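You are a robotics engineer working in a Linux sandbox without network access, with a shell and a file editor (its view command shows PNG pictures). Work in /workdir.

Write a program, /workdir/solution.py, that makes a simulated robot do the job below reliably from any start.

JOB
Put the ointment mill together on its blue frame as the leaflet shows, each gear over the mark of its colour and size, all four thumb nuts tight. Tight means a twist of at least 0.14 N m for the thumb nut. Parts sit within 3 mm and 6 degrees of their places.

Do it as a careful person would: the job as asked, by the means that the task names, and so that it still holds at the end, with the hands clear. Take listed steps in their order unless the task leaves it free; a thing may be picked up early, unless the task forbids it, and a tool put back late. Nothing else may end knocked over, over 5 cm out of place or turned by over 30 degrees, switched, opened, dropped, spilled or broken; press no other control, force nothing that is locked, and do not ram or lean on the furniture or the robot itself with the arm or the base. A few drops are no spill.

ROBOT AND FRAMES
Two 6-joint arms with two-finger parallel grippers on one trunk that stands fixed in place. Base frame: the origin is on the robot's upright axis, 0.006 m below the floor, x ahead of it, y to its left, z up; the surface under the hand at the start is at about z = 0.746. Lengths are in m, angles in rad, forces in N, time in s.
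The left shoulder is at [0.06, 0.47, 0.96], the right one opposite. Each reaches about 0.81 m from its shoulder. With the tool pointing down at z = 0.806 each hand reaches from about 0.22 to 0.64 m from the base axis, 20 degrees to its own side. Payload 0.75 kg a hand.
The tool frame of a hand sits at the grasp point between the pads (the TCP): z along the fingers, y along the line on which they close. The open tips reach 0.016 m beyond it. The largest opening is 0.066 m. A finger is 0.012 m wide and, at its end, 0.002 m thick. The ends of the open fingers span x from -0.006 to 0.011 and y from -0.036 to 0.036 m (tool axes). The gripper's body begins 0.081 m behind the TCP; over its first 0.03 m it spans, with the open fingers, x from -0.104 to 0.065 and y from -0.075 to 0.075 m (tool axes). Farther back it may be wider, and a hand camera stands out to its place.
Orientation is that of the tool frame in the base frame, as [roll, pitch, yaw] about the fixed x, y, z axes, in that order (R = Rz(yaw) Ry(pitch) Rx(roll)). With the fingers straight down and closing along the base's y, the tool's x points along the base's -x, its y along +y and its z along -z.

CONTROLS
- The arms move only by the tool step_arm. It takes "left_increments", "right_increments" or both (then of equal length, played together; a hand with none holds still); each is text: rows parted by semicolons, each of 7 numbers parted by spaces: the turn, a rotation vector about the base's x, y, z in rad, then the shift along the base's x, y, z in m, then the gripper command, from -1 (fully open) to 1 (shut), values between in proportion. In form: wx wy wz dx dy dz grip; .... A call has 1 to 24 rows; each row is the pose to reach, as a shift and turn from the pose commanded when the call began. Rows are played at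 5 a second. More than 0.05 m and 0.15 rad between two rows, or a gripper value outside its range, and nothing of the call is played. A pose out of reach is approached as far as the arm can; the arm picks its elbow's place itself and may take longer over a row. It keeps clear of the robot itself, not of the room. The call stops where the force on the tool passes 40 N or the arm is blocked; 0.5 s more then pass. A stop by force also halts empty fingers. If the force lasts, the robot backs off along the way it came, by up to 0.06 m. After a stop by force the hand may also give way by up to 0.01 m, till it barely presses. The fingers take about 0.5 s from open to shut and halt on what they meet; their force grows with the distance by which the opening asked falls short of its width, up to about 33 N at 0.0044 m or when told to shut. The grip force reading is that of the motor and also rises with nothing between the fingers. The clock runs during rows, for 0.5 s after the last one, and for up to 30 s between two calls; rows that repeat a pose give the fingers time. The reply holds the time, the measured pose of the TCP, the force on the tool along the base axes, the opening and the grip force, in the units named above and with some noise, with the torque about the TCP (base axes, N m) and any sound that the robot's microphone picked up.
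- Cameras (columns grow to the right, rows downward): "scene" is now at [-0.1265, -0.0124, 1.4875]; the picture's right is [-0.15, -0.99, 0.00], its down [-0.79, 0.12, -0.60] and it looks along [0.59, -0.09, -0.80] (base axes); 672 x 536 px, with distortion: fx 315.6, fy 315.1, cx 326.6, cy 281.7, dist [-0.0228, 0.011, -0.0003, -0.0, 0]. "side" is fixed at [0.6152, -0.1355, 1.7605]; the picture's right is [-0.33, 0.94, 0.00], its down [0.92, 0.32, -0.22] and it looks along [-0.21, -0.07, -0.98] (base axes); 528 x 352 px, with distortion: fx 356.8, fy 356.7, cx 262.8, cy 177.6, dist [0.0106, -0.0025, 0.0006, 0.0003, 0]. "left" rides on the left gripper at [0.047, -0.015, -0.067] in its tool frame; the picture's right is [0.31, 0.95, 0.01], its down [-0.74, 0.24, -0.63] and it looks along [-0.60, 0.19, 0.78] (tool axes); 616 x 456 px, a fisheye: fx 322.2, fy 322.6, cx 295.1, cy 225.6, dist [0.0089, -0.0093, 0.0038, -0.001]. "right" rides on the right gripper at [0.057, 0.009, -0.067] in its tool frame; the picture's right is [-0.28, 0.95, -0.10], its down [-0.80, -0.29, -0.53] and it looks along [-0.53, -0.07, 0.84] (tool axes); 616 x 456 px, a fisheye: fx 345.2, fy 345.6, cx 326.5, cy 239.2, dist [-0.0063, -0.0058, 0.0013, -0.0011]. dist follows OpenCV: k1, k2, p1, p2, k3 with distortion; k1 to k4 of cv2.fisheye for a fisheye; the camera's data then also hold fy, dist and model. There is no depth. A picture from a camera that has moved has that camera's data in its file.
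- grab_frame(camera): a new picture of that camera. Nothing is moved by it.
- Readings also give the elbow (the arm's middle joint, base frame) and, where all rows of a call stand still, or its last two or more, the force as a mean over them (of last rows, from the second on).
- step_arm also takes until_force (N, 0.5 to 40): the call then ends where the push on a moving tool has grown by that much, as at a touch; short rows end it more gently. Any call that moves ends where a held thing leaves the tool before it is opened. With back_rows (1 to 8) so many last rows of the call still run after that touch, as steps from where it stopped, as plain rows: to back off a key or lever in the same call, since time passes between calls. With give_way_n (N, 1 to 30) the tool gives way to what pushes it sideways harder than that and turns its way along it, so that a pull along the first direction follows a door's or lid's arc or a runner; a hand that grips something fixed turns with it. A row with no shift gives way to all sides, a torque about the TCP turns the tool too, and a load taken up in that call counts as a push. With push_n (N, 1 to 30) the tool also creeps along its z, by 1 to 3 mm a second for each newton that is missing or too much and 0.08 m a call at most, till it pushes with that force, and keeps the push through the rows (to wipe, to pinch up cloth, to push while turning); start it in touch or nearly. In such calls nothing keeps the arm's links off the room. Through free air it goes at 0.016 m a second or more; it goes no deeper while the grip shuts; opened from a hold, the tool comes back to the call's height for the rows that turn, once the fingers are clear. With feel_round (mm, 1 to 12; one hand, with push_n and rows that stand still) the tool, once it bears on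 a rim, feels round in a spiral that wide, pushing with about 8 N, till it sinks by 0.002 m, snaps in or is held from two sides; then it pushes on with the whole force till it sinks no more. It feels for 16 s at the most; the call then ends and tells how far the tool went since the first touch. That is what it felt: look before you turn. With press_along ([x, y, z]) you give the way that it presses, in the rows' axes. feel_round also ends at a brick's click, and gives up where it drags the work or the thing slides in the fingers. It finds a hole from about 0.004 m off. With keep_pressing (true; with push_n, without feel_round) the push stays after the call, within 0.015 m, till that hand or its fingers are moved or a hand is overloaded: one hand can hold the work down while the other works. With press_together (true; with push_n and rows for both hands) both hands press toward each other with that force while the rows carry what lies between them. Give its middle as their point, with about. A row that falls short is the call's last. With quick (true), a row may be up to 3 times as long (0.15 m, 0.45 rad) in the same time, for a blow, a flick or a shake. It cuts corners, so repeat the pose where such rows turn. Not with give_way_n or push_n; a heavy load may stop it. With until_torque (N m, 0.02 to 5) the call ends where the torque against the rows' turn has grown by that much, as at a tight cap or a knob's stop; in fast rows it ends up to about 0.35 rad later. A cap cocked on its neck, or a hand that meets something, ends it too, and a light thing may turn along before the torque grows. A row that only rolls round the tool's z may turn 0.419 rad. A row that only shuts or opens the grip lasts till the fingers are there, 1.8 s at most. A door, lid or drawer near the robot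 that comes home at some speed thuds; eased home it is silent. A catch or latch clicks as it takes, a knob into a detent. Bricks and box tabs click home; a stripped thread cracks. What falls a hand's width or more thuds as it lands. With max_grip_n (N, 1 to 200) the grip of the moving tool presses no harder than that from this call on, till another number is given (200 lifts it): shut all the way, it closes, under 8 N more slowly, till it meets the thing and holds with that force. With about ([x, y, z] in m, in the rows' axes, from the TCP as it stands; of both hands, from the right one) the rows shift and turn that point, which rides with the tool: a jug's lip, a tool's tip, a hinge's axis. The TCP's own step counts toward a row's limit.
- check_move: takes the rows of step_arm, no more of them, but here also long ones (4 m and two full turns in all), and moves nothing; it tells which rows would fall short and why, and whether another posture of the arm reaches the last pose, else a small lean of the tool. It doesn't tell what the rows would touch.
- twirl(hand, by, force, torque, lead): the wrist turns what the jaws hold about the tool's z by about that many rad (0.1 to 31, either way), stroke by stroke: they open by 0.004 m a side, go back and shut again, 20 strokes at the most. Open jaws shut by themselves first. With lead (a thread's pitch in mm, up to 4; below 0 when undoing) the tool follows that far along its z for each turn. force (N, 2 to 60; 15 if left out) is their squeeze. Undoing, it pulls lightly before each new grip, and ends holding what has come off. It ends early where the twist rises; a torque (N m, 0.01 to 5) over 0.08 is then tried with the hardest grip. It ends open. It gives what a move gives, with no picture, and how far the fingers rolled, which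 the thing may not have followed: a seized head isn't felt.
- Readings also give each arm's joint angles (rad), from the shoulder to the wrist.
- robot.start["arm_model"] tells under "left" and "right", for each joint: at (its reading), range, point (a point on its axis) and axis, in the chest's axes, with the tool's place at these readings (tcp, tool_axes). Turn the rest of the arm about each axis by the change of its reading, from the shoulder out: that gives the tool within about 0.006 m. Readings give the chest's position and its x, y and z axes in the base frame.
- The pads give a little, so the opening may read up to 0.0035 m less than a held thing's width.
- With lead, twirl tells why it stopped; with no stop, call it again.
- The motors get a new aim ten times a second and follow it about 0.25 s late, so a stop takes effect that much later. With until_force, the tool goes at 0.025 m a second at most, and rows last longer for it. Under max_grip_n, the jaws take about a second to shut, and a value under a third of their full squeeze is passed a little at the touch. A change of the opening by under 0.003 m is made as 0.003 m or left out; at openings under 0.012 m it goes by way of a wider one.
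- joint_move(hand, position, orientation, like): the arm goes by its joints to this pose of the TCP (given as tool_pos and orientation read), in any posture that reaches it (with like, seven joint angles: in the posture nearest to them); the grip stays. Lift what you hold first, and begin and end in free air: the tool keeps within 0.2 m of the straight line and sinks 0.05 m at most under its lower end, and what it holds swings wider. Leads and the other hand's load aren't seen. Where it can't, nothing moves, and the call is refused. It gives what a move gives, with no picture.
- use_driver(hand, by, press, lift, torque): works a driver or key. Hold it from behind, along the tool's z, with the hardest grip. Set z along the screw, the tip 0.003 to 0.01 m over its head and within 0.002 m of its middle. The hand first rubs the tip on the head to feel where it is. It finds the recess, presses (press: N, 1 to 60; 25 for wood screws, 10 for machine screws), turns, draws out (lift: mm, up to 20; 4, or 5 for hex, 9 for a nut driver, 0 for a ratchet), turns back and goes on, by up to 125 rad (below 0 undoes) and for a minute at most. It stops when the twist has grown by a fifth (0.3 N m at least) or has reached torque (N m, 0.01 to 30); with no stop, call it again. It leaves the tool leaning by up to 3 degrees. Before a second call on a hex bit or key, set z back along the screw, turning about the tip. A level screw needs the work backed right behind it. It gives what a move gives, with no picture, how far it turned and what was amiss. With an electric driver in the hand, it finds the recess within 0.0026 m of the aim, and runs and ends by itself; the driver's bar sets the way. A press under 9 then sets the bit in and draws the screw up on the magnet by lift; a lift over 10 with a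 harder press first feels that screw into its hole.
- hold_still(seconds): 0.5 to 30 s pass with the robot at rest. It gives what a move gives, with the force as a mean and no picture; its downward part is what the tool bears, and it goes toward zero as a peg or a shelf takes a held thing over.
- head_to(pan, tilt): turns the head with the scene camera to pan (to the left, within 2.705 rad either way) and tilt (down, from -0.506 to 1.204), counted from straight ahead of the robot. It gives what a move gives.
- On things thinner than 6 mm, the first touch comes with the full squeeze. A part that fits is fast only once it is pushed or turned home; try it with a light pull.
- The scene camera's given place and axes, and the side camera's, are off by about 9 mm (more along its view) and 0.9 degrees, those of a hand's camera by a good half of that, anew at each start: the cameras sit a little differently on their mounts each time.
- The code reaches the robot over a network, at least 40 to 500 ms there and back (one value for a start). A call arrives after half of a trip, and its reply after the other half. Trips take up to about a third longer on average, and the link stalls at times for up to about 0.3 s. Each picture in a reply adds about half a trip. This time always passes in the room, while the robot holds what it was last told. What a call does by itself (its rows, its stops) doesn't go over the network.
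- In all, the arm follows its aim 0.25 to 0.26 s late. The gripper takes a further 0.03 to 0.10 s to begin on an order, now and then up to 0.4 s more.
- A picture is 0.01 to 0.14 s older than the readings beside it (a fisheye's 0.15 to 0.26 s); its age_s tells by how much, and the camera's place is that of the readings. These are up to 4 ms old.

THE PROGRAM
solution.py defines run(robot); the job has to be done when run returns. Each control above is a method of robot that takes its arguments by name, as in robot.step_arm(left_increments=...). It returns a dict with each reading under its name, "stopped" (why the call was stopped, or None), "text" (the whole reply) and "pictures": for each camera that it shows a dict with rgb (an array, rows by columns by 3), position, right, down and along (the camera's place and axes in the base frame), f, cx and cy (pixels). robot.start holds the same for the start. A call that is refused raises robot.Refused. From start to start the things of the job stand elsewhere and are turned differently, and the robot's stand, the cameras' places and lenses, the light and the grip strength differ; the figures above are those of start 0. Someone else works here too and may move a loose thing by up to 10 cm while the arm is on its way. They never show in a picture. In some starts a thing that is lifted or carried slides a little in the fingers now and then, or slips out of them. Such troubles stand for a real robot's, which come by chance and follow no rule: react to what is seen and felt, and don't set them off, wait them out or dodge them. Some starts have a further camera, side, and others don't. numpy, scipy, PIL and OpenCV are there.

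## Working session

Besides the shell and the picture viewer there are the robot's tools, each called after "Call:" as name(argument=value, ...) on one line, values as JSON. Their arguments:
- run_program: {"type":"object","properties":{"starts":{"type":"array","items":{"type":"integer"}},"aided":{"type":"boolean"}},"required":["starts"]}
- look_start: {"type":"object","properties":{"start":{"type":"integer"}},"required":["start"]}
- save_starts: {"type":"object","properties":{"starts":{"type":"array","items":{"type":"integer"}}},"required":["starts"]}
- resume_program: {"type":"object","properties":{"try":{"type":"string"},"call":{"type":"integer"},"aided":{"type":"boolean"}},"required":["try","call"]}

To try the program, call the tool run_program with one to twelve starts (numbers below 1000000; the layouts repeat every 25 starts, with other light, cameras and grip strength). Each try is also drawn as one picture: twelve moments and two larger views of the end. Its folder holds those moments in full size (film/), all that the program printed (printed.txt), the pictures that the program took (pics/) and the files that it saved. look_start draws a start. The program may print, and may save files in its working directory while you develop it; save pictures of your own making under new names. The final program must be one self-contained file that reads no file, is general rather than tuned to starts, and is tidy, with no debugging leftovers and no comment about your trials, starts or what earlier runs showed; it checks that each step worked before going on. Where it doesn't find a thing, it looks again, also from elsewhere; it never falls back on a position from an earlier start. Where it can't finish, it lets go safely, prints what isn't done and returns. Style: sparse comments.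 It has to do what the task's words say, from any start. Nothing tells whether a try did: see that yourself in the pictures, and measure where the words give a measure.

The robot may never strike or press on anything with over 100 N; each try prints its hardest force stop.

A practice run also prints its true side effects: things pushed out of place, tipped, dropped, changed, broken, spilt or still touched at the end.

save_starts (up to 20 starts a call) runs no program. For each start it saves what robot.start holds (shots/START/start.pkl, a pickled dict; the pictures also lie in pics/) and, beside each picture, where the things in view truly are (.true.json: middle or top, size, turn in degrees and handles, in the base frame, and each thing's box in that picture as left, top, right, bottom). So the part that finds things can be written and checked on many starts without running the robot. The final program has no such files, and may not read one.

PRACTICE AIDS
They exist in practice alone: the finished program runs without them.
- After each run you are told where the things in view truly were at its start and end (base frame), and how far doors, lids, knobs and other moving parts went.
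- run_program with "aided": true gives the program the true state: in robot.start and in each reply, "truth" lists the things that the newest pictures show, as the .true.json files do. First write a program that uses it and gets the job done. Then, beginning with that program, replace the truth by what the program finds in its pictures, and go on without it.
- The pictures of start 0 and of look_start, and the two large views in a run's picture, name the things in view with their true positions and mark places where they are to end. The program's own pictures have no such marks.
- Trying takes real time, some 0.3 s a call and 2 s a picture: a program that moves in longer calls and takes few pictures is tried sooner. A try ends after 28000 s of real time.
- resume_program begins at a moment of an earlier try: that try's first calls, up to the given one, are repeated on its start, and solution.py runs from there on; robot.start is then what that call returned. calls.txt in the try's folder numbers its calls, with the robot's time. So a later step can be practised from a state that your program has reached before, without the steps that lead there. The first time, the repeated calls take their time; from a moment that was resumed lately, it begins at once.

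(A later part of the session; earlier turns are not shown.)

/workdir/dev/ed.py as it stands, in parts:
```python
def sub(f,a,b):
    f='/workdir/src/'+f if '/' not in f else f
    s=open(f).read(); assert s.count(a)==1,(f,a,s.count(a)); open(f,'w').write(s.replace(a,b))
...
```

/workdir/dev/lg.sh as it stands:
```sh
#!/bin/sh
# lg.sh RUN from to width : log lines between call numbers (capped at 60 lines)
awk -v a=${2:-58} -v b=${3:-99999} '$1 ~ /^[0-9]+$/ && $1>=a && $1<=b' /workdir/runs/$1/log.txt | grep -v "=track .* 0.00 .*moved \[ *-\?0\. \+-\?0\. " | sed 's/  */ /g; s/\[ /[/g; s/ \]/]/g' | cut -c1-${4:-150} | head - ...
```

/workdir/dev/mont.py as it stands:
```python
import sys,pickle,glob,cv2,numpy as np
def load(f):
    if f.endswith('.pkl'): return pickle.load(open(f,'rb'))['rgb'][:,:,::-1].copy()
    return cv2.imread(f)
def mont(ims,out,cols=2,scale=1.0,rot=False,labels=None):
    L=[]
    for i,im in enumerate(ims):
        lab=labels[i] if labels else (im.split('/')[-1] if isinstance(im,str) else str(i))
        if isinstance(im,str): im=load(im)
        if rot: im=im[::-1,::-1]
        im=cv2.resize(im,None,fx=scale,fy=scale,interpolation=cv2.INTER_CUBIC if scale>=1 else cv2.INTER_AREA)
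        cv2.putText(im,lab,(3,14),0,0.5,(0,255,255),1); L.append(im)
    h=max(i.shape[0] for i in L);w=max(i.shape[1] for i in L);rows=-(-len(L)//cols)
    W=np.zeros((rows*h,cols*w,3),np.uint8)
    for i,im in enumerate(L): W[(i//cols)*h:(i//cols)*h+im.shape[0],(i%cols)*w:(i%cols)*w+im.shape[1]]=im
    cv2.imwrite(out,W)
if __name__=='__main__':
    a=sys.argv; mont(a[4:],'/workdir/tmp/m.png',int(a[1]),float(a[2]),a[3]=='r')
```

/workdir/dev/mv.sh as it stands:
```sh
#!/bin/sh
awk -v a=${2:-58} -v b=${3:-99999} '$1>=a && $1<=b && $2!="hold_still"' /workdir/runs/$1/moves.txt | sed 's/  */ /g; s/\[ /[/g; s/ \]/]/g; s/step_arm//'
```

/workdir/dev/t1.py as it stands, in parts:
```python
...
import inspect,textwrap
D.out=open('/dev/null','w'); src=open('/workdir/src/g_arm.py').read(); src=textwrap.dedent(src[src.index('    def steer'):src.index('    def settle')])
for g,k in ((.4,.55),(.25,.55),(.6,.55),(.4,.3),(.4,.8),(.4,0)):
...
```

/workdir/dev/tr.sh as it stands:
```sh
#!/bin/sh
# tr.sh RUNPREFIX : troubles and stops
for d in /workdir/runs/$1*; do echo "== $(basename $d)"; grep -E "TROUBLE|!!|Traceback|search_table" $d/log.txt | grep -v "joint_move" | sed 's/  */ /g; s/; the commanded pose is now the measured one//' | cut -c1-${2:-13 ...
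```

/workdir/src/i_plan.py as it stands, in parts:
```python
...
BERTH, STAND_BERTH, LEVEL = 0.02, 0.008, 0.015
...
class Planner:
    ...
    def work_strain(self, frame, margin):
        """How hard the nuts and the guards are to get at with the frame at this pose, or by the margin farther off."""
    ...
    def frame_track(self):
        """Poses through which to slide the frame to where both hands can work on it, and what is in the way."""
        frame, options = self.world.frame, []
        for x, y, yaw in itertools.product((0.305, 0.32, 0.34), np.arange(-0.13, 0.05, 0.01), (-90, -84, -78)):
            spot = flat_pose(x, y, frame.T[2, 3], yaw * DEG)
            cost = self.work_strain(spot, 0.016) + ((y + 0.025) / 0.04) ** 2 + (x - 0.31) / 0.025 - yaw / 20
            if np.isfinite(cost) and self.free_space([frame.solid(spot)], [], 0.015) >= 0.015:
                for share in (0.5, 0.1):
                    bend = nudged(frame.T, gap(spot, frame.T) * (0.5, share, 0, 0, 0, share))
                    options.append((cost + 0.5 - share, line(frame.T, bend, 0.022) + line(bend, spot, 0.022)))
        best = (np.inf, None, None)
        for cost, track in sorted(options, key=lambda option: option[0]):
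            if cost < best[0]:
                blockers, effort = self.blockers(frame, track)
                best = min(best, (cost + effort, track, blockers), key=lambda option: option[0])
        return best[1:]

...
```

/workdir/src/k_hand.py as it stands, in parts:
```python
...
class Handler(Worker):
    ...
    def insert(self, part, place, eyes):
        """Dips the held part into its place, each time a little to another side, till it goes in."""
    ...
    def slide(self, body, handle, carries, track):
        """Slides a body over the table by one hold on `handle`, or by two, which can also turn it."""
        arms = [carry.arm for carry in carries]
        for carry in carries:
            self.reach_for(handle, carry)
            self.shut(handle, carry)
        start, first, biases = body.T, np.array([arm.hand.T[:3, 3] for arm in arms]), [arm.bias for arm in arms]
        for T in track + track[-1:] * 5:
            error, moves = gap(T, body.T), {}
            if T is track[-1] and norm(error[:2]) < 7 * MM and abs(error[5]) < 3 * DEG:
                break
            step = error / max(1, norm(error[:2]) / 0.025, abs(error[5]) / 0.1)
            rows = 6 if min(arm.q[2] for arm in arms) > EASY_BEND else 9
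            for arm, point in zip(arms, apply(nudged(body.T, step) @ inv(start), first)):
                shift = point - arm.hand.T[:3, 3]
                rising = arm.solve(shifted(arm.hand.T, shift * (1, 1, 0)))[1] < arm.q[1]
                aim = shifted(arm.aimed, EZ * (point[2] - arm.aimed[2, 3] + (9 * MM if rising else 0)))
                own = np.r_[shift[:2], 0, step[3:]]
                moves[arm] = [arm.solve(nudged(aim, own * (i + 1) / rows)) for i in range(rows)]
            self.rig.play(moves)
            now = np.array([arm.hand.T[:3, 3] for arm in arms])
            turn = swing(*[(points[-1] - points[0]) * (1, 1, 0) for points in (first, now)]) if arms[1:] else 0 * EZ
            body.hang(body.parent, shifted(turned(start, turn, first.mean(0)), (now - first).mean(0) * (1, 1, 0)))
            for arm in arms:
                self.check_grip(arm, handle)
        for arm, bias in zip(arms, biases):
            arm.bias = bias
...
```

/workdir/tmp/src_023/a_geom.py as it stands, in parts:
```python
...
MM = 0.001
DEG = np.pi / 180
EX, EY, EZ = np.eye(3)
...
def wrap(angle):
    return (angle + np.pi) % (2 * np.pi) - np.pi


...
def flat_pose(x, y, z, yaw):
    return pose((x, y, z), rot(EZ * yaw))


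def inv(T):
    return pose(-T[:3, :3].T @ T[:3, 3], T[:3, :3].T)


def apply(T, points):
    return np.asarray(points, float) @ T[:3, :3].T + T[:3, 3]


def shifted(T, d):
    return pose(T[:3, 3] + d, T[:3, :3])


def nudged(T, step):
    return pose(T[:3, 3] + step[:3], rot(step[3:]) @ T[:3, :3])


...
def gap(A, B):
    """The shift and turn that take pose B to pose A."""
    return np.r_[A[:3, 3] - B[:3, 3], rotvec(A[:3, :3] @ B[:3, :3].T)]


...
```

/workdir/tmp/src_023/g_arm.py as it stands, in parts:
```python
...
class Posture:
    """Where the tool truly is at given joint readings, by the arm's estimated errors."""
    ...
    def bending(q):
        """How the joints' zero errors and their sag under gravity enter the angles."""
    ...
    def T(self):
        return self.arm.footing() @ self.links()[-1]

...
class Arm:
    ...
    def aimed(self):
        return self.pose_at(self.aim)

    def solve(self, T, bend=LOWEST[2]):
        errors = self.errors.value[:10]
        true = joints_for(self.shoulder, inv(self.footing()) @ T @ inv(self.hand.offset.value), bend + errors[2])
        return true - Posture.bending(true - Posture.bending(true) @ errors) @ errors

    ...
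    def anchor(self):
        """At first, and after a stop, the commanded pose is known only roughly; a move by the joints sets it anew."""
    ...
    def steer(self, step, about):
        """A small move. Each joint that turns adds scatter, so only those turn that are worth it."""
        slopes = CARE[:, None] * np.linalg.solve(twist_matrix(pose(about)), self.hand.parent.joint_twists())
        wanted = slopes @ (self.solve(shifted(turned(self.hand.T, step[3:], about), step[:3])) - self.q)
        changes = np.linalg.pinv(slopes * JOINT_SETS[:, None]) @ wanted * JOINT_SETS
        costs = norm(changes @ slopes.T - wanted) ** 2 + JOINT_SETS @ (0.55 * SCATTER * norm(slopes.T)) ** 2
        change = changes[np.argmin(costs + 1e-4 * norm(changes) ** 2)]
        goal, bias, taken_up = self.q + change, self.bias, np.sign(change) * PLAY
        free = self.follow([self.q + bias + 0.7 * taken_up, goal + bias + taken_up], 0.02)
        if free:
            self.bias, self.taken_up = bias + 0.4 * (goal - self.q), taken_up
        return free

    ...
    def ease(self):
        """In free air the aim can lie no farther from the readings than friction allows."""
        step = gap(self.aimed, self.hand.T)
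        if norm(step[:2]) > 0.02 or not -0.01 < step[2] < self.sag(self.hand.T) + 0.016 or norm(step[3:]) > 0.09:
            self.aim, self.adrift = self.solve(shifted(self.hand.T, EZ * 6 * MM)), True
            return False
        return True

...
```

```bash
cd /workdir; dev/tr.sh 025; for s in 1 20; do n=$(grep -m1 TROUBLE runs/025_start$s/log.txt | awk '{print $1}'); dev/lg.sh 025_start$s $((n-30)) $((n+25)) 170 45; done
```

```text
== 025_start1
 59 99 search_table
 212 317 !! step_arm stopped in row 4 (left hand): the force on the tool passed its limit at 40 N (the readings are from after the
 250 366 !! step_arm stopped in row 5 (left hand): the force on the tool passed its limit at 40 N (the readings are from after the
 255 375 !! step_arm stopped in row 14 (left hand): the held thing left the tool
 275 407 TROUBLE travel the left arm doesn't get through
 280 415 TROUBLE travel the left arm doesn't get through
 284 420 TROUBLE travel the left arm doesn't get through
 288 424 TROUBLE travel the left arm doesn't get through
 292 428 TROUBLE travel the left arm doesn't get through
 292 428 Traceback (most recent call last):
== 025_start12
 58 113 search_table
 262 498 TROUBLE sight the thumb nut is not where it was
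 280 526 !! step_arm heard: thud
 300 564 TROUBLE sight the thumb nut is not where it was
 316 588 !! step_arm stopped in row 3 (right hand): the force on the tool passed its limit at 41 N (the readings are from after th
 316 588 TROUBLE settle the right hand can't get to its place
== 025_start20
 60 120 search_table
 183 333 !! step_arm stopped in row 5 (right hand): the force on the tool passed its limit at 40 N (the readings are from after th
 341 588 TROUBLE bring_frame the frame doesn't come into reach
 384 674 !! step_arm stopped in row 3 (left hand): the held thing left the tool
 389 690 !! step_arm stopped in row 1 (right hand): the held thing left the tool
 401 714 TROUBLE travel the left arm doesn't get through
 405 720 TROUBLE travel the left arm doesn't get through
 409 725 TROUBLE travel the left arm doesn't get through
 413 730 TROUBLE travel the left arm doesn't get through
 413 730 Traceback (most recent call last):
== 025_start23
 59 115 search_table
 136 261 TROUBLE sight the chute is not where it was
== 025_start6
 58 99 search_table
 213 324 !! step_arm stopped in row 6 (left hand): the force on the tool passed its limit at 40 N (the readings are from after the
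 312 449 !! step_arm heard: thud
 346 496 TROUBLE reach_for the right hand's fingers don't get to their place
 347 497 !! step_arm stopped in row 1 (right hand): the force on the tool passed its limit at 40 N (the readings are from after th
 366 521 !! step_arm stopped in row 7 (right hand): the held thing left the tool
 388 559 TROUBLE sight the thumb nut is not where it was
 392 567 TROUBLE sight the clamp bar is not where it was
 407 590 !! step_arm stopped in row 5 (left hand): the force on the tool passed its limit at 40 N (the readings are from after the
== 025_start8
 59 104 search_table
 250 366 !! step_arm stopped in row 5 (left hand): the force on the tool passed its limit at 40 N (the readings are from after the stop); the commanded pose is now the me
 255 375 !! step_arm stopped in row 14 (left hand): the held thing left the tool; the commanded pose is now the measured one
 257 377 =set_grip left 31.33 31.20
 261 390 =set_grip right 31.33 31.60
 265 393 =follow_mill True ['0.81/1005'] [1.3 -0.1 0.3 -0. 0. 2.8] [1.9 0. 0.1 -0. -0.1 2.9] vs truth [-4.8 -2.9 1.5] yaw -89/-88 tilt 0/0
 265 393 =frame_track (([324.6 -53.9 738.9]@-83,[320. -50. 738.9]@-78),())
 265 393 =best_carry frame <left c1.6 lean40 drop0>
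 265 393 =best_carry frame <right c0.9 lean32 drop0>
 265 393 slide frame frame (<left c1.6 lean40 drop0>,<right c0.9 lean32 drop0>) ([324.6 -53.9 738.9]@-83,[320. -50. 738.9]@-78)
 265 393 reach_for frame <left c1.6 lean40 drop0>
 267 398 =travel right [330. -450. 1060.]@0 [-2.3 -0. 2. 0.2 0.5 -0.4]
 275 407 TROUBLE travel the left arm doesn't get through
 275 407 recover the left arm doesn't get through
 275 407 let_go left
 275 407 let_go right
 275 407 bring_frame
 275 407 =frame_track (([324.6 -53.9 738.9]@-83,[320. -50. 738.9]@-78),())
 275 407 =best_carry frame <left c1.6 lean40 drop0>
 275 407 =best_carry frame <right c0.9 lean32 drop0>
 275 407 slide frame frame (<left c1.6 lean40 drop0>,<right c0.9 lean32 drop0>) ([324.6 -53.9 738.9]@-83,[320. -50. 738.9]@-78)
 275 407 reach_for frame <left c1.6 lean40 drop0>
 280 415 TROUBLE travel the left arm doesn't get through
 280 415 recover the left arm doesn't get through
 280 415 let_go left
 280 415 let_go right
 280 415 bring_frame
 280 415 =frame_track (([324.6 -53.9 738.9]@-83,[320. -50. 738.9]@-78),())
 280 415 =best_carry frame <left c1.6 lean40 drop0>
 280 415 =best_carry frame <right c0.9 lean32 drop0>
 280 415 slide frame frame (<left c1.6 lean40 drop0>,<right c0.9 lean32 drop0>) ([324.6 -53.9 738.9]@-83,[320. -50. 738.9]@-78)
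 280 415 reach_for frame <left c1.6 lean40 drop0>
 284 420 TROUBLE travel the left arm doesn't get through
 284 420 recover the left arm doesn't get through
 284 420 let_go left
 284 420 let_go right
 284 420 bring_frame
 284 420 =frame_track (([324.6 -53.9 738.9]@-83,[320. -50. 738.9]@-78),())
 284 420 =best_carry frame <left c1.6 lean40 drop0>
 284 420 =best_carry frame <right c0.9 lean32 drop0>
 284 420 slide frame frame (<left c1.6 lean40 drop0>,<right c0.9 lean32 drop0>) ([324.6 -53.9 738.9]@-83,[320. -50. 738.9]@-78)
 284 420 reach_for frame <left c1.6 lean40 drop0>
 288 424 TROUBLE travel the left arm doesn't get through
 288 424 recover the left arm doesn't get through
 288 424 let_go left
 288 424 let_go right
 311 546 =set_grip left 0.00 3.40
 311 546 reach_for frame <right c1.0 lean32 drop0>
 312 550 =travel right [292.7 -111.8 896.3]@-87 [0.3 -1.5 9.8 -0.4 0.2 -0.2]
 314 551 =track frame 0.81 ['0.82/626', 'p1.00'] moved [0. -0.2 0.1 -0. -0. 0.1] vs truth [-0.9 -3.5 0.6] yaw -86/-86 tilt 0/0
 316 554 =settle True 2 [-0.3 -0.1 -1.5 0.5 -0.7 -0.] b [-1 -11 -4 7 -5 -7] q3 1.89
 318 556 =track frame 0.79 ['0.80/518', 'p1.00'] moved [-0.3 0.2 -0.1 0. 0. 0.1] vs truth [-1. -3.4 0.6] yaw -86/-86 tilt 0/0
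 319 558 =settle True 1 [1. 0.2 -0. 0.5 -1.1 -0.1] b [-1 -10 -6 4 -1 -2] q3 1.89
 320 559 =settle False 1 [-0.7 0.5 0.1 0.2 -0.2 0.1] b [-1 -10 -6 0 -1 3] q3 1.89
 323 563 =settle True 3 [0.3 0.2 0.3 -0.3 -0.2 0.3] b [-1 -12 -6 4 -1 2] q3 1.89
 323 563 =settle True 0 [0.3 0.2 0.3 -0.3 -0.2 0.3] b [-1 -12 -6 4 -1 2] q3 1.89
 324 564 =set_grip right 0.00 3.40
 335 582 =set_grip left 31.49 31.50
 337 585 =set_grip right 31.49 31.90
 341 588 =follow_mill True ['0.83/1154'] [1.7 0.2 -0.2 0. -0. 1.8] [1.4 0.2 0.3 0. -0. 1.9] vs truth [-0. -3.4 0.6] yaw -86/-86 tilt 0/0
 341 588 TROUBLE bring_frame the frame doesn't come into reach
 341 588 recover the frame doesn't come into reach
 341 588 let_go left
 341 588 let_go right
 341 588 bring_frame
 341 588 =frame_track (([322.5 -51.7 741.2]@-82,[320. -50. 741.2]@-78),())
 341 588 =best_carry frame <left c1.7 lean40 drop0>
 341 588 =best_carry frame <right c1.5 lean40 drop0>
 341 588 slide frame frame (<left c1.7 lean40 drop0>,<right c1.5 lean40 drop0>) ([322.5 -51.7 741.2]@-82,[320. -50. 741.2]@-78)
 341 588 reach_for frame <left c1.7 lean40 drop0>
 344 597 =travel right [330. -450. 1060.]@0 [-1.8 -0.6 -0.1 0.1 0.5 -0.]
 350 622 =travel left [285. 0.9 899.2]@79 [-1.8 3.7 3.5 0.7 0.7 -0.]
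 352 624 =track frame 0.81 ['0.82/590', 'p1.00'] moved [-0.2 -0.1 0.3 -0. 0. -0.1] vs truth [-0.2 -3.4 0.6] yaw -86/-86 tilt 0/0
 353 626 =settle True 1 [-1.4 -0.8 1.7 0.9 0.6 -0.6] b [-4 -20 -13 1 -5 -3] q3 1.56
 355 627 =track frame 0.78 ['0.79/520', 'p1.00'] moved [-0.3 -0.2 -0. 0. 0. -0.] vs truth [-0.2 -3.6 0.6] yaw -87/-86 tilt 0/0
 358 632 =settle True 3 [0. -0.1 0.4 0.8 0.1 0.1] b [-2 -20 -8 -2 0 1] q3 1.58
 359 633 =settle False 1 [0.3 -1.3 1.7 0.8 -0. 0.] b [-1 -19 -9 -1 3 1] q3 1.58
 361 635 =settle True 2 [-0.6 -0.7 0.2 1.1 0.4 -0.7] b [0 -18 -8 -2 2 -1] q3 1.58
 361 635 =settle True 0 [-0.6 -0.7 0.2 1.1 0.4 -0.7] b [0 -18 -8 -2 2 -1] q3 1.58
 362 636 =set_grip left 0.00 3.00
 362 636 reach_for frame <right c1.5 lean40 drop0>
 363 640 =travel right [292. -107. 903.7]@93 [-4.1 1.8 6. -0.3 -0.1 -0.]
 365 642 =track frame 0.81 ['0.81/662', 'p1.00'] moved [0.3 0.4 -0.1 -0. -0. 0.1] vs truth [-0. -3.2 0.6] yaw -86/-86 tilt 0/0
 366 644 =settle True 1 [0.4 -1.1 -2. -1.3 1.6 0.5] b [-14 -15 -11 -1 13 -6] q3 1.90
```

```bash
cd /workdir; dev/mv.sh 025_start1 243 281 | cut -c1-230; grep -n "slide\|follow_mill\|frame_track" runs/025_start1/log.txt runs/025_start20/log.txt| cut -c1-220 | head -40
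```

```text
243  r [367.9 -143.7 843.9] F[1. -0.2 3.5] tz0.18 q6 1.57 o31.2/0 d[-3. 0.6 -1.6 0.4 -0.2 -9. 50.7]
244  r [367.5 -143.4 843.9] F[-1.2 -0.3 3.8] tz-0.01 q6 1.57 o3.2/28 d[0. 0. 0. 0. 0. 0. 1000.]
245  l [348.3 -28.1 841.8] F[19.5 -24.7 -6.3] tz-0.27 q6 1.69 o3.2/28 r [354.8 -135.9 843.9] F[6.3 8.9 -0.5] tz-0.04 q6 1.57 o2.4/28 d[-2.9 -0.4 52.8 -21.9 7.5 4. 1000.] d[0.7 -0.3 55.1 -15.9 8.2 6.3 1000.]
246  l [330.3 -18.9 842.2] F[19.8 -24.6 -6.9] tz-0.29 q6 1.73 o3.2/28 r [334.7 -125.8 844.8] F[1.8 6.4 0.1] tz-0.16 q6 1.51 o1.6/28 d[-5.2 -0.7 97.8 -25.4 7.1 0.6 1000.] d[-0. -1.8 100. -14.4 7.2 -0. 1000.]
247  l [316. -14. 842.9] F[21.1 -26.2 -10.9] tz-0.14 q6 1.79 o3.2/28 r [320.5 -119.5 845.6] F[-7.4 2.4 -0.1] tz-0.23 q6 1.46 o1.6/28 d[-5.4 -0.6 98.6 -17.8 3.7 0.7 1000.] d[0.6 -2.2 100.3 -7. 3.9 0.1 1000.]
248  l [302.7 -8.6 844.] F[20.7 -26.1 -11.2] tz-0.22 q6 1.88 o3.2/28 r [309.6 -113.6 845.9] F[-9.6 1. 0.3] tz-0.33 q6 1.40 o1.6/28 d[-5.8 -0.4 98.7 -16.9 4. 0.7 1000.] d[0.8 -2.2 100.5 -6.1 4.1 0.1 1000.]
249  l [293.5 -5.5 845.] F[22.4 -25.2 -15.2] tz-0.12 q6 2.05 o3.2/28 r [303.3 -109.3 846.3] F[-9.9 2.2 -1.2] tz-0.17 q6 1.34 o1.6/28 d[-6.9 -0.1 98.6 -12.9 1.4 0.9 1000.] d[1.1 -2.4 100.7 -2.2 2.6 0.1 1000.]
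250  l [293.1 -5. 845.5] F[-0.4 -4.1 -4.3] tz0.13 q6 2.18 o3.2/28 r [303. -107.9 844.1] F[5.5 2.8 3.6] tz0.20 q6 1.28 o1.6/28 d[-9.6 1.3 97.1 -10.5 -0.8 1.2 1000.] d[0.1 -3.2 100.2 0.6 1.1 -9.1 1000.]
251  l [292.2 -6.7 847.] F[11.8 -20.8 -15.] tz0.07 q6 2.84 o3.2/28 r [301.7 -107.5 844.2] F[-7.3 -5.6 -1.2] tz-0.14 q6 1.23 o1.6/28 d[-13.4 4.3 93. -11.2 -2.1 10.6 1000.] d[1.6 -2.5 100.9 0.6 0.7 -0.1 1000.]
252  l [291.1 -6.1 847.4] F[14.2 -24.9 -13.1] tz0.05 q6 3.08 o3.2/28 r [299.6 -106.2 844.1] F[-9.4 -6.5 0.4] tz-0.26 q6 1.20 o1.6/28 d[-5.9 12.2 89.1 -12.4 -1.7 0. 1000.] d[1.6 -2.5 101.1 0.8 0.8 0. 1000.]
253  l [290.6 -5.1 847.5] F[15.7 -24.2 -13.9] tz0.03 q6 3.06 o3.2/28 r [298.4 -105.7 844.3] F[-10.1 -5.1 0.1] tz-0.24 q6 1.18 o1.6/27 d[0.4 7.1 96.2 -10. -1. -0.5 1000.] d[1.7 -2.6 101.2 1.5 0.3 -0. 1000.]
254  l [291. -3.1 848.2] F[13.8 -19.3 -11.2] tz-0.23 q6 3.02 o8.8/28 d[-1038.2 1778.2 2424.2 12.1 2.2 -2.3 1000.]
255  l [298.8 6.6 851.8] F[-1.9 1.2 0.9] tz0.05 q6 2.98 o0.0/21 d[-860.8 1717. 2193.8 19.9 -1.6 5.9 1000.]
256  r [298.6 -106. 844.2] F[12.1 10.8 -9.] tz0.29 q6 1.22 o1.6/28 d[-0.8 -9.9 -79.3 -4.1 0.9 7.8 1000.]
257  l [301.9 6.6 853.3] F[0.2 -3.1 -0.9] tz0.12 q6 3.04 o31.2/0 d[0. 0. 0. 0. 0. 0. 50.7]
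258  l [286.2 -23.3 872.7] F[2. -1. -7.3] tz-0.07 q6 -0.72 o31.2/0 d[1133.2 -1940. -2286.1 -12.8 -32.2 33.8 50.7]
259  l [290.1 -5.1 881.7] F[4.6 -11. -8.5] tz-0.13 q6 -3.04 o31.2/0 d[1087.4 -1959.8 -2102. 6.9 22.7 5.5 50.7]
260  l [290.1 -5. 881.9] F[3.8 -10.8 -7.5] tz-0.11 q6 -3.04 o31.2/0 d[-1. -0.6 1.6 -13. 5.3 19.6 50.7]
261  r [294.4 -105.9 846.] F[8.4 5.5 -5.9] tz0.01 q6 1.23 o31.6/0 d[0. 0. 0. 0. 0. 0. 50.7]
262  r [290. -103.4 895.2] F[1.1 0.8 -6.2] tz-0.20 q6 1.38 o31.6/0 d[23.4 -19.5 -74.1 -2.8 4.8 51.9 50.7]
266  r [330. -441.5 1063.2] F[2. 0.1 -4.1] tz-0.04 q6 0.12 o31.6/0 d[-289.1 -579.1 882.4 36.4 -344.3 160.8 50.7]
267 joint_move r [333. -444.9 1061.8] F[-4.2 -0.4 1.] tz0.00 q6 0.09 o31.6/0
268  l [297.7 -12.2 892.4] F[-1.9 2.8 -1.2] tz0.22 q6 -3.04 o51.2/0 d[-552.8 1738. 2251.9 18.7 4.6 8.9 -555.4]
269  l [298.1 -13.1 893.9] F[-1.1 5.4 -2.8] tz-0.06 q6 -3.04 o51.2/0 d[-45.2 481.7 449.3 -5.9 -10. -16.6 -555.4]
270  l [298.9 -11.9 903.] F[2.4 -0.6 -5.3] tz-0.03 q6 -3.04 o51.2/0 d[-514.3 1867.7 2216.1 7.1 23.5 29.3 -555.4]
271  l [296.9 -11.6 903.2] F[1.9 -0.9 -5.6] tz-0.22 q6 -3.04 o51.2/0 d[-37.7 403.3 347.5 -8.7 -7.6 -29.6 -555.4]
272  l [298.2 -11.8 914.] F[1.6 -0.2 -7.8] tz-0.15 q6 -3.04 o51.2/0 d[-538.8 1755.4 2100.5 8.7 24.4 18.7 -555.4]
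273  l [293.5 -14.6 919.4] F[0.8 1.2 -5.7] tz-0.22 q6 -3.05 o51.2/0 d[-57.8 493.4 438. -9.4 -9.9 -28.2 -555.4]
274  l [293.7 -14.2 926.6] F[1. -0.6 -8.] tz-0.17 q6 -3.05 o51.2/0 d[-516.5 1779.4 2178.1 5.2 23.9 7.2 -555.4]
275  l [288.8 -24.7 913.7] F[-0.8 -1.7 4.7] tz0.14 q6 -2.99 o51.2/0 d[-38.7 292.6 252.2 -3.8 -6.1 -33.4 -555.4]
276  l [293.8 -3.6 907.1] F[2. -3.1 -3.6] tz0.06 q6 -2.52 o51.2/0 d[-353.8 1779.3 2207.2 4.3 27.9 24. -555.4]
277  l [293.8 -6.9 877.6] F[0.5 -1.7 4.1] tz0.06 q6 -2.51 o51.2/0 d[0.9 0.5 -3.5 -0.5 0.1 -45. -555.4]
278  l [292.3 -0.6 906.5] F[2.3 -5.8 -5.2] tz0.05 q6 -2.40 o51.2/0 d[-236.4 1369.6 1554.6 -3.6 9.8 15.3 -555.4]
279  l [291.9 0.4 923.9] F[1.7 -3.3 -7.3] tz-0.04 q6 -2.27 o51.2/0 d[-251.1 1265.7 1455.3 -2.3 3.6 -13.3 -555.4]
280  l [289.5 1.3 923.3] F[0.5 -0.3 -4.7] tz-0.02 q6 -2.14 o51.2/0 d[-258.1 1201. 1344.4 -1.9 2.7 -30.6 -555.4]
281  l [288. 2.3 922.] F[3.3 -7. -1.9] tz-0.02 q6 -2.02 o51.2/0 d[-262.3 1138.6 1236.2 0.5 1.8 -30. -555.4]
runs/025_start1/log.txt:111:  59    99  =frame_track (.,(thumb nut,thumb nut,pot))
runs/025_start1/log.txt:120:  59    99   slide cradle feed roller (<left c0.2 lean14 drop0>) ([595.1 111.9 738.9]@-102,[576.3 121.9 738.9]@-102,[557.6 131.9 738.9]@-102,[538.8 141.9 738.9]@-102)
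runs/025_start1/log.txt:133:  78   156  =frame_track (.,(thumb nut,thumb nut,pot))
runs/025_start1/log.txt:208: 175   263  slide frame frame (<left c3.7 lean56 drop0>,<right c0.9 lean32 drop0>) .
runs/025_start1/log.txt:232: 220   326  =follow_mill True ['0.82/1117'] [-2.6  2.5  1.4 -0.1 -0.1  0.6] [-2.4  3.6  0.3 -0.  -0.1  0.8] vs truth [-5.2 -3.4  1.4] yaw -91/-91 tilt 0/0
runs/025_start1/log.txt:233: 220   326  =frame_track (([375.4 -79.5 738.8]@-88,[356.9 -69.7 738.8]@-84,[338.5 -59.8 738.8]@-81,[320.  -50.  738.8]@-78),())
runs/025_start1/log.txt:236: 220   326  slide frame frame (<left c1.6 lean40 drop0>,<right c0.9 lean32 drop0>) ([375.4 -79.5 738.8]@-88,[356.9 -69.7 738.8]@-84,[338.5 -59.8 738.8]@-81,[320.  -50.  738.8]@-78)
runs/025_start1/log.txt:262: 265   393  =follow_mill True ['0.81/1005'] [ 1.3 -0.1  0.3 -0.   0.   2.8] [ 1.9  0.   0.1 -0.  -0.1  2.9] vs truth [-4.8 -2.9  1.5] yaw -89/-88 tilt 0/0
runs/025_start1/log.txt:263: 265   393  =frame_track (([324.6 -53.9 738.9]@-83,[320.  -50.  738.9]@-78),())
runs/025_start1/log.txt:266: 265   393  slide frame frame (<left c1.6 lean40 drop0>,<right c0.9 lean32 drop0>) ([324.6 -53.9 738.9]@-83,[320.  -50.  738.9]@-78)
runs/025_start1/log.txt:274: 275   407  =frame_track (([324.6 -53.9 738.9]@-83,[320.  -50.  738.9]@-78),())
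runs/025_start1/log.txt:277: 275   407  slide frame frame (<left c1.6 lean40 drop0>,<right c0.9 lean32 drop0>) ([324.6 -53.9 738.9]@-83,[320.  -50.  738.9]@-78)
runs/025_start1/log.txt:284: 280   415  =frame_track (([324.6 -53.9 738.9]@-83,[320.  -50.  738.9]@-78),())
runs/025_start1/log.txt:287: 280   415  slide frame frame (<left c1.6 lean40 drop0>,<right c0.9 lean32 drop0>) ([324.6 -53.9 738.9]@-83,[320.  -50.  738.9]@-78)
runs/025_start1/log.txt:294: 284   420  =frame_track (([324.6 -53.9 738.9]@-83,[320.  -50.  738.9]@-78),())
runs/025_start1/log.txt:297: 284   420  slide frame frame (<left c1.6 lean40 drop0>,<right c0.9 lean32 drop0>) ([324.6 -53.9 738.9]@-83,[320.  -50.  738.9]@-78)
runs/025_start1/log.txt:304: 288   424  =frame_track (([324.6 -53.9 738.9]@-83,[320.  -50.  738.9]@-78),())
runs/025_start1/log.txt:307: 288   424  slide frame frame (<left c1.6 lean40 drop0>,<right c0.9 lean32 drop0>) ([324.6 -53.9 738.9]@-83,[320.  -50.  738.9]@-78)
runs/025_start1/log.txt:326:    self.slide(frame, frame, *self.plan.stud_holds(track))
runs/025_start1/log.txt:331:  File "solution.py", line 2036, in slide
runs/025_start20/log.txt:112:  60   120  =frame_track (.,(hopper,pot))
runs/025_start20/log.txt:123:  60   120   slide cradle feed roller (<left c0.1 lean12 drop0>) ([591.2 156.3 741.1]@-82,[581.2 169.6 741.1]@-82,[571.2 182.9 741.1]@-82)
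runs/025_start20/log.txt:136:  80   181  =frame_track (.,(hopper,pot))
runs/025_start20/log.txt:185: 141   265  slide frame frame (<left c1.2 lean32 drop0>,<right c0.9 lean32 drop0>) .
runs/025_start20/log.txt:209: 190   342  =follow_mill True ['0.81/1193'] [3.1 0.9 0.1 0.  0.  3. ] [ 2.7  0.7  0.5  0.1 -0.   3.1] vs truth [-0.3 -4.1  0.4] yaw -85/-84 tilt 0/0
runs/025_start20/log.txt:210: 190   342  =frame_track (([337.4 -54.6 741. ]@-81,[320. -50. 741.]@-78),())
runs/025_start20/log.txt:213: 190   342  slide frame frame (<left c1.2 lean32 drop0>,<right c1.0 lean32 drop0>) ([337.4 -54.6 741. ]@-81,[320. -50. 741.]@-78)
runs/025_start20/log.txt:237: 234   406  =follow_mill True ['0.83/1149'] [-0.1  0.   0.   0.  -0.1  0.6] [-0.7 -0.2  0.3  0.   0.   0.7] vs truth [-1.  -3.4  0.5] yaw -86/-86 tilt 0/0
runs/025_start20/log.txt:238: 234   406  =frame_track (([322.5 -51.7 741.1]@-82,[320.  -50.  741.1]@-78),())
runs/025_start20/log.txt:241: 234   406  slide frame frame (<left c1.3 lean32 drop0>,<right c1.0 lean32 drop0>) ([322.5 -51.7 741.1]@-82,[320.  -50.  741.1]@-78)
runs/025_start20/log.txt:264: 286   493  =follow_mill True ['0.82/1140'] [ 1.9  0.7  0.1  0.  -0.   1.9] [ 1.6  0.7  0.3  0.  -0.   1.9] vs truth [-1.2 -3.4  0.6] yaw -86/-86 tilt 0/0
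runs/025_start20/log.txt:265: 286   493  =frame_track (([322.4 -51.7 741.2]@-82,[320.  -50.  741.2]@-78),())
runs/025_start20/log.txt:268: 286   493  slide frame frame (<left c1.3 lean32 drop0>,<right c1.0 lean32 drop0>) ([322.4 -51.7 741.2]@-82,[320.  -50.  741.2]@-78)
runs/025_start20/log.txt:292: 341   588  =follow_mill True ['0.83/1154'] [ 1.7  0.2 -0.2  0.  -0.   1.8] [ 1.4  0.2  0.3  0.  -0.   1.9] vs truth [-0.  -3.4  0.6] yaw -86/-86 tilt 0/0
runs/025_start20/log.txt:298: 341   588  =frame_track (([322.5 -51.7 741.2]@-82,[320.  -50.  741.2]@-78),())
runs/025_start20/log.txt:301: 341   588  slide frame frame (<left c1.7 lean40 drop0>,<right c1.5 lean40 drop0>) ([322.5 -51.7 741.2]@-82,[320.  -50.  741.2]@-78)
runs/025_start20/log.txt:327: 394   695  =follow_mill True ['0.76/889'] [ 4.2 -1.6 -0.1  0.1 -0.1  2.8] [ 4.5 -1.8  0.   0.  -0.   2.6] vs truth [-0.8 -2.9  0.6] yaw -87/-87 tilt 0/0
runs/025_start20/log.txt:328: 394   695  =frame_track (([323.1 -53.4 741.2]@-83,[320.  -50.  741.2]@-78),())
runs/025_start20/log.txt:331: 394   695  slide frame frame (<left c1.7 lean32 drop0>,<right c1.5 lean40 drop0>) ([323.1 -53.4 741.2]@-83,[320.  -50.  741.2]@-78)
runs/025_start20/log.txt:339: 401   714  =frame_track (([323.1 -53.4 741.2]@-83,[320.  -50.  741.2]@-78),())
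```

```bash
cd /workdir; dev/mv.sh 025_start20 324 335 | cut -c1-250; dev/mv.sh 025_start20 344 350 | cut -c1-250; dev/mv.sh 025_start20 393 403 | cut -c1-250; python3 dev/mont.py 2 0.7 n runs/025_start1/ov/0264_left.jpg runs/025_start1/ov/0265_right.jpg runs/025_start1/film/11*.png runs/025_start20/film/11*.png
```

```text
324  r [305.3 -110.9 855.8] F[1.8 1. 1.2] tz0.15 q6 1.63 o3.4/22 d[0. 0. 0. 0. 0. 0. 1000.]
325  l [287.4 3.8 846.2] F[6.8 -7.1 1.] tz-0.07 q6 2.38 o3.0/22 r [304.8 -108.3 855.2] F[-7.5 -5.1 6.9] tz-0.25 q6 1.56 o2.7/22 d[-0.1 0.5 72.9 -6.4 -1.3 -2.6 1000.] d[5. -6.2 72. 2.1 0.2 -6.2 1000.]
326  l [287.6 3.8 846.2] F[12.2 -12. 0.1] tz-0.03 q6 2.62 o2.9/22 r [304.3 -107. 855.9] F[-7.6 -4.9 5.4] tz-0.30 q6 1.48 o2.5/23 d[-0.3 0.9 99.4 -8.6 -0.1 -0. 1000.] d[7.8 -7.4 100.7 2.8 -1.6 0.8 1000.]
327  l [287.6 4.2 846.2] F[19. -24.9 -5.2] tz-0.01 q6 2.92 o2.9/22 r [303.4 -105.7 857.] F[-9.4 -1.1 5.7] tz-0.12 q6 1.39 o2.5/22 d[-0.2 1.2 99.2 -8.5 0. -0. 1000.] d[7.6 -7.3 100.8 2.8 -1.9 0.7 1000.]
328  l [287.5 4.9 846.7] F[19.8 -25.2 -4.5] tz0.00 q6 3.05 o3.4/22 r [302.5 -105. 857.3] F[-10. -0.1 4.] tz-0.32 q6 1.35 o2.3/22 d[-0. 1.5 99. -8.3 -0.1 -0.1 1000.] d[7.4 -7.3 100.9 2.9 -2.2 0.6 1000.]
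329  l [287.5 5.3 846.9] F[19.6 -25.9 -4.7] tz-0.10 q6 3.06 o3.4/22 r [302. -104.6 857.6] F[-12.3 -1.8 6.7] tz-0.31 q6 1.31 o2.3/22 d[0.4 1.6 99. -8.1 -0.6 -0.1 1000.] d[7.3 -7.3 101.1 3. -2.1 0.5 1000.]
330  l [287.3 5.7 847.2] F[18.1 -22.6 -2.2] tz-0.12 q6 3.06 o3.6/22 r [301.5 -104.3 858.] F[-12.7 0. 4.7] tz-0.37 q6 1.28 o2.3/22 d[0.7 1.4 99.2 -7.9 -0.8 -0.2 1000.] d[7.1 -7.2 101.3 3. -2. 0.4 1000.]
331  l [286.8 7.2 847.2] F[18.3 -22.9 -4.1] tz-0.10 q6 3.05 o3.6/22 r [301. -104.2 858.] F[-11.9 1.1 4.8] tz-0.21 q6 1.25 o2.3/22 d[0.9 1.2 99.5 -7.7 -1.1 -0.2 1000.] d[7. -7.1 101.4 3.1 -2. 0.3 1000.]
332  l [287.2 7.7 847.4] F[13.5 -17.5 -1.3] tz0.00 q6 3.03 o4.0/22 d[-968.1 1337.1 2732.6 23.9 4.4 -3.2 1000.]
333  l [287. 7.6 847.6] F[17.3 -23.9 -1.1] tz-0.16 q6 3.02 o5.1/22 d[-685.5 1351.3 2347.6 31.6 1.6 6.3 1000.]
334  r [301.9 -104. 856.3] F[7.6 3.8 1.2] tz0.21 q6 1.37 o1.9/22 d[-2.1 19.9 -150.9 -23.2 17.4 4.6 1000.]
335  l [287. 7.6 847.8] F[0.1 -1.2 0.] tz-0.14 q6 2.99 o31.5/0 d[0. 0. 0. 0. 0. 0. 45.9]
344 joint_move r [330.1 -440.5 1061.8] F[-6.1 -0.2 -5.5] tz-0.01 q6 0.09 o31.9/0
345  l [258.4 13.9 895.1] F[4.4 -7.8 -3.6] tz0.02 q6 0.21 o51.5/0 d[691.6 -1837.6 -2493.6 -13.5 4.2 7.6 -560.2]
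346  l [245.1 19.6 929.3] F[-1.7 0.8 -4.7] tz0.01 q6 -2.46 o51.5/0 d[511.8 -1490.7 -2021.9 -10.6 4.5 34.4 -560.2]
347  l [255.9 17.8 924.8] F[-6.1 8.1 -0.8] tz0.04 q6 0.34 o51.5/0 d[-307.3 1867.2 2553.6 10.7 -1.6 -13.1 -560.2]
348  l [263. 8.1 901.1] F[0.5 -0.6 4.4] tz-0.20 q6 1.85 o51.5/0 d[68.8 1279.4 1519.5 6.2 -6.8 -27.4 -560.2]
349  l [286.8 6.1 905.1] F[1.1 -0.9 3.6] tz-0.23 q6 1.73 o51.5/0 d[-0.5 -160.9 -134.3 23.5 -2.8 3.4 -560.2]
350 joint_move l [284.6 8.9 902.7] F[-5.5 6.8 1.2] tz0.18 q6 1.74 o51.5/0
395  r [319.6 -428.2 1062.9] F[6.8 1.1 1.] tz-0.03 q6 0.19 o31.0/0 d[-857.9 625.3 -1998.2 40.7 -353.9 136.2 45.9]
396  l [255.9 -1.9 863.7] F[2.8 -5.4 -4.5] tz0.19 q6 -2.86 o51.9/0 d[-564. 1419.3 1947.9 23.1 -0.8 87.4 -560.2]
397  l [252.7 -17.1 844.] F[-0.9 -0.3 5.] tz0.21 q6 -2.48 o51.7/0 d[-143.5 781.7 1035. 2.4 -6.9 -34.6 -560.2]
398  l [265.9 -3.9 907.1] F[-0.4 1.3 -6.1] tz-0.08 q6 -2.11 o51.9/0 d[-390.3 1330.1 2073.1 35.6 21.4 86.4 -560.2]
399  l [267.9 -6.8 894.2] F[-0.8 -0.5 3.7] tz0.04 q6 -2.09 o51.9/0 d[0.2 -0.5 0.7 0.2 0.1 -30. -560.2]
400  l [266.4 -3.2 909.6] F[1.3 -3.2 -6.6] tz-0.08 q6 -1.92 o51.9/0 d[-311.8 1048.2 1554.1 20. 11.1 6.2 -560.2]
401  l [267.4 -4. 927.2] F[1.6 -4.5 -5.2] tz-0.08 q6 -1.72 o51.9/0 d[-307.8 933.8 1403.5 21.5 7.5 -9.1 -560.2]
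402  l [267.5 -3.3 925.8] F[2.4 -5.8 -3.1] tz-0.03 q6 -1.53 o51.9/0 d[-295.2 847.2 1224.5 20.5 8.3 -26.7 -560.2]
403  l [267.6 -3.9 924.7] F[3. -7.7 -0.1] tz-0.02 q6 -1.40 o51.9/0 d[-276. 765.6 1053.1 20.4 7.6 -25.3 -560.2]
```

View /workdir/tmp/m.png

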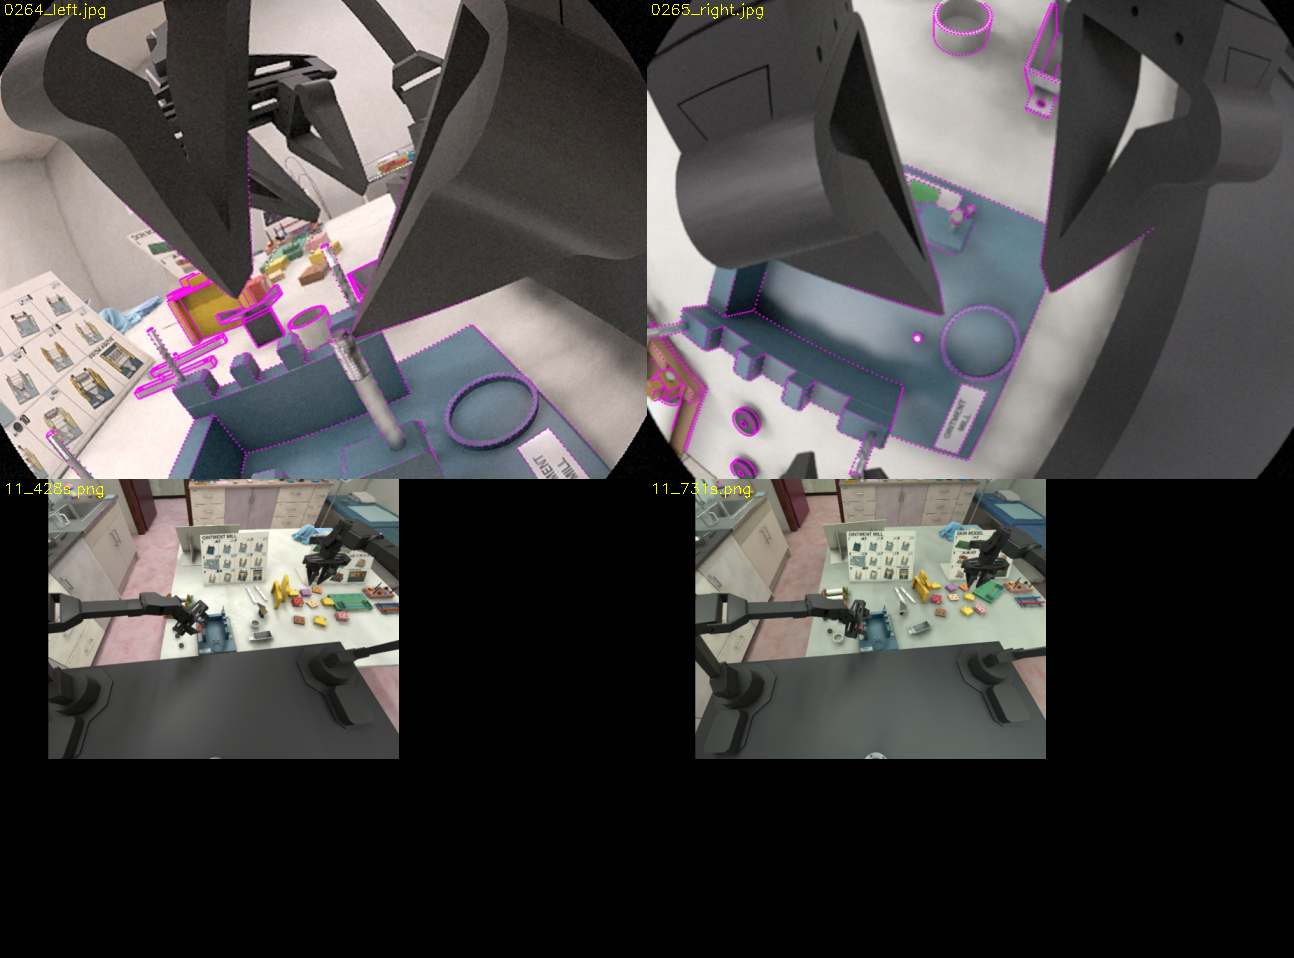

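```bash
cd /workdir
python3 - <<'E'
import sys; sys.path.insert(0,'dev')
from ed import *
sub('src/g_arm.py','''        return true - Posture.bending(true - Posture.bending(true) @ errors) @ errors''','''        return wrap(true - Posture.bending(true - Posture.bending(true) @ errors) @ errors)''')
sub('src/g_arm.py','''slopes @ (self.solve(shifted(''','''slopes @ wrap(self.solve(shifted(''')
sub('src/g_arm.py','''            self.aim, self.adrift = self.solve(shifted(self.hand.T, EZ * 6 * MM)), True
''','''            self.aim, self.adrift = self.solve(shifted(self.hand.T, EZ * 6 * MM)), True
            self.anchor()
''')
sub('src/k_hand.py','''        start, first, biases = body.T, np.array([arm.hand.T[:3, 3] for arm in arms]), [arm.bias for arm in arms]
''','''        start, hands, biases = body.T, np.array([arm.hand.T for arm in arms]), [arm.bias for arm in arms]
        first = hands[:, :3, 3]
''')
sub('src/k_hand.py','''            for arm, point in zip(arms, apply(nudged(body.T, step) @ inv(start), first)):
                shift = point - arm.hand.T[:3, 3]
                rising = arm.solve(shifted(arm.hand.T, shift * (1, 1, 0)))[1] < arm.q[1]
                aim = shifted(arm.aimed, EZ * (point[2] - arm.aimed[2, 3] + (9 * MM if rising else 0)))
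                own = np.r_[shift[:2], 0, step[3:]]
''','''            for arm, goal in zip(arms, nudged(body.T, step) @ inv(start) @ hands):
                shift = gap(goal, arm.hand.T)[:3] * (1, 1, 0)
                rising = arm.solve(shifted(arm.hand.T, shift))[1] < arm.q[1]
                aim = shifted(arm.aimed, EZ * (goal[2, 3] - arm.aimed[2, 3] + (9 * MM if rising else 0)))
                own = np.r_[shift, 0, 0, gap(goal, aim)[5]]
''')
sub('src/i_plan.py','''(0.305, 0.32, 0.34), np.arange(-0.13, 0.05, 0.01), (-90, -84, -78)):''','''(0.305, 0.32, 0.34), np.arange(-0.13, 0.05, 0.01), (-90, -84)):''')
sub('src/i_plan.py','''            cost = self.work_strain(spot, 0.016) + ((y + 0.025) / 0.04) ** 2 + (x - 0.31) / 0.025 - yaw / 20
''','''            cost = ((y + 0.03) / 0.04) ** 2 + (x - 0.31) / 0.025
            cost += sum(self.work_strain(spot @ flat_pose(0, 0, 0, lag * DEG), 0.016) / 2 for lag in (0, -90 - yaw))
''')
E
grep -h FELL runs/025_start*/log.txt | cut -c1-150; ls runs/025_start*/st/*fell*
```

```text
 189   358 FELL chute vs truth [ 80.8 -42.7  76.8] yaw -17/-118 tilt 16/63
 221   412 FELL hopper vs truth [29.2 19.8 68.7] yaw 93/-91 tilt 8/70
 259   491 FELL pot vs truth [-27.   -3.4  55.6] yaw -99/175 tilt 8/0
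 297   557 FELL guard vs truth [ -6.3   3.2 103.1] yaw -82/-75 tilt 4/0
 354   653 FELL drive roller vs truth [17.4 -1.2 97.4] yaw -86/-87 tilt 7/47
 170   318 FELL hopper vs truth [-7.6 30.9 70.3] yaw 83/-101 tilt 20/0
 203   373 FELL pot vs truth [ 27.9 -30.   66.9] yaw -39/-137 tilt 10/0
 237   426 FELL thumb nut vs truth [  8.6 -32.   56.2] yaw -1/97 tilt 13/0
 270   485 FELL clamp bar vs truth [ -3.6 -12.8  77.2] yaw -99/-108 tilt 3/0
 305   540 FELL guard vs truth [-98.1 -51.4 130.7] yaw 75/103 tilt 13/80
 337   593 FELL thumb nut vs truth [ 49.6  17.7 107.9] yaw 0/97 tilt 24/0
 373   668 FELL outlet roller vs truth [-30.7   1.8  74.6] yaw -96/-110 tilt 23/74
 257   382 FELL chute vs truth [132.3  41.   88.4] yaw 3/-74 tilt 9/63
 292   427 FELL hopper vs truth [ 20.8 -16.6  65.5] yaw 57/-120 tilt 5/70
 329   476 FELL pot vs truth [-7.8 -1.9 83. ] yaw -0/-57 tilt 6/90
 385   553 FELL guard vs truth [-18.5  61.8  56.9] yaw -72/101 tilt 4/0
 427   627 FELL drive roller vs truth [-3.3  0.4 14. ] yaw -90/-89 tilt 1/0
 147   263 FELL chute vs truth [-41.2  92.3  77.2] yaw 2/89 tilt 18/63
 179   306 FELL hopper vs truth [ 28.  -17.9  79.2] yaw 56/-140 tilt 15/70
 214   354 FELL pot vs truth [-29.8 -58.1  72.9] yaw -0/-52 tilt 15/0
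 250   411 FELL thumb nut vs truth [-24.1  17.   81.3] yaw -0/180 tilt 9/0
 282   459 FELL thumb nut vs truth [-12.7  64.7  73. ] yaw 0/34 tilt 3/180
 318   524 FELL outlet roller vs truth [ 2.7  5.1 88.9] yaw -91/-92 tilt 22/3
runs/025_start12/st/0189_fell.pkl
runs/025_start12/st/0221_fell.pkl
runs/025_start12/st/0259_fell.pkl
runs/025_start12/st/0297_fell.pkl
runs/025_start12/st/0354_fell.pkl
runs/025_start23/st/0170_fell.pkl
runs/025_start23/st/0203_fell.pkl
runs/025_start23/st/0237_fell.pkl
runs/025_start23/st/0270_fell.pkl
runs/025_start23/st/0305_fell.pkl
runs/025_start23/st/0337_fell.pkl
runs/025_start23/st/0373_fell.pkl
runs/025_start6/st/0257_fell.pkl
runs/025_start6/st/0292_fell.pkl
runs/025_start6/st/0329_fell.pkl
runs/025_start6/st/0385_fell.pkl
runs/025_start6/st/0427_fell.pkl
runs/025_start8/st/0147_fell.pkl
runs/025_start8/st/0179_fell.pkl
runs/025_start8/st/0214_fell.pkl
runs/025_start8/st/0250_fell.pkl
runs/025_start8/st/0282_fell.pkl
runs/025_start8/st/0318_fell.pkl
```

```bash
cd /workdir; f(){ ls runs/$1/raw/*.png | grep -v scene | awk -F/ -v n=$2 '{k=substr($4,1,4)+0; if(k<=n) l[++c]=$0} END{print l[c-3]}'; }; python3 dev/mont.py 3 0.8 r $(f 025_start23 373) $(f 025_start12 354) $(f 025_start8 318) $(f 025_start23 305) $(f 025_start6 385) $(f 025_start8 179)
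```

```text
(no output)
```

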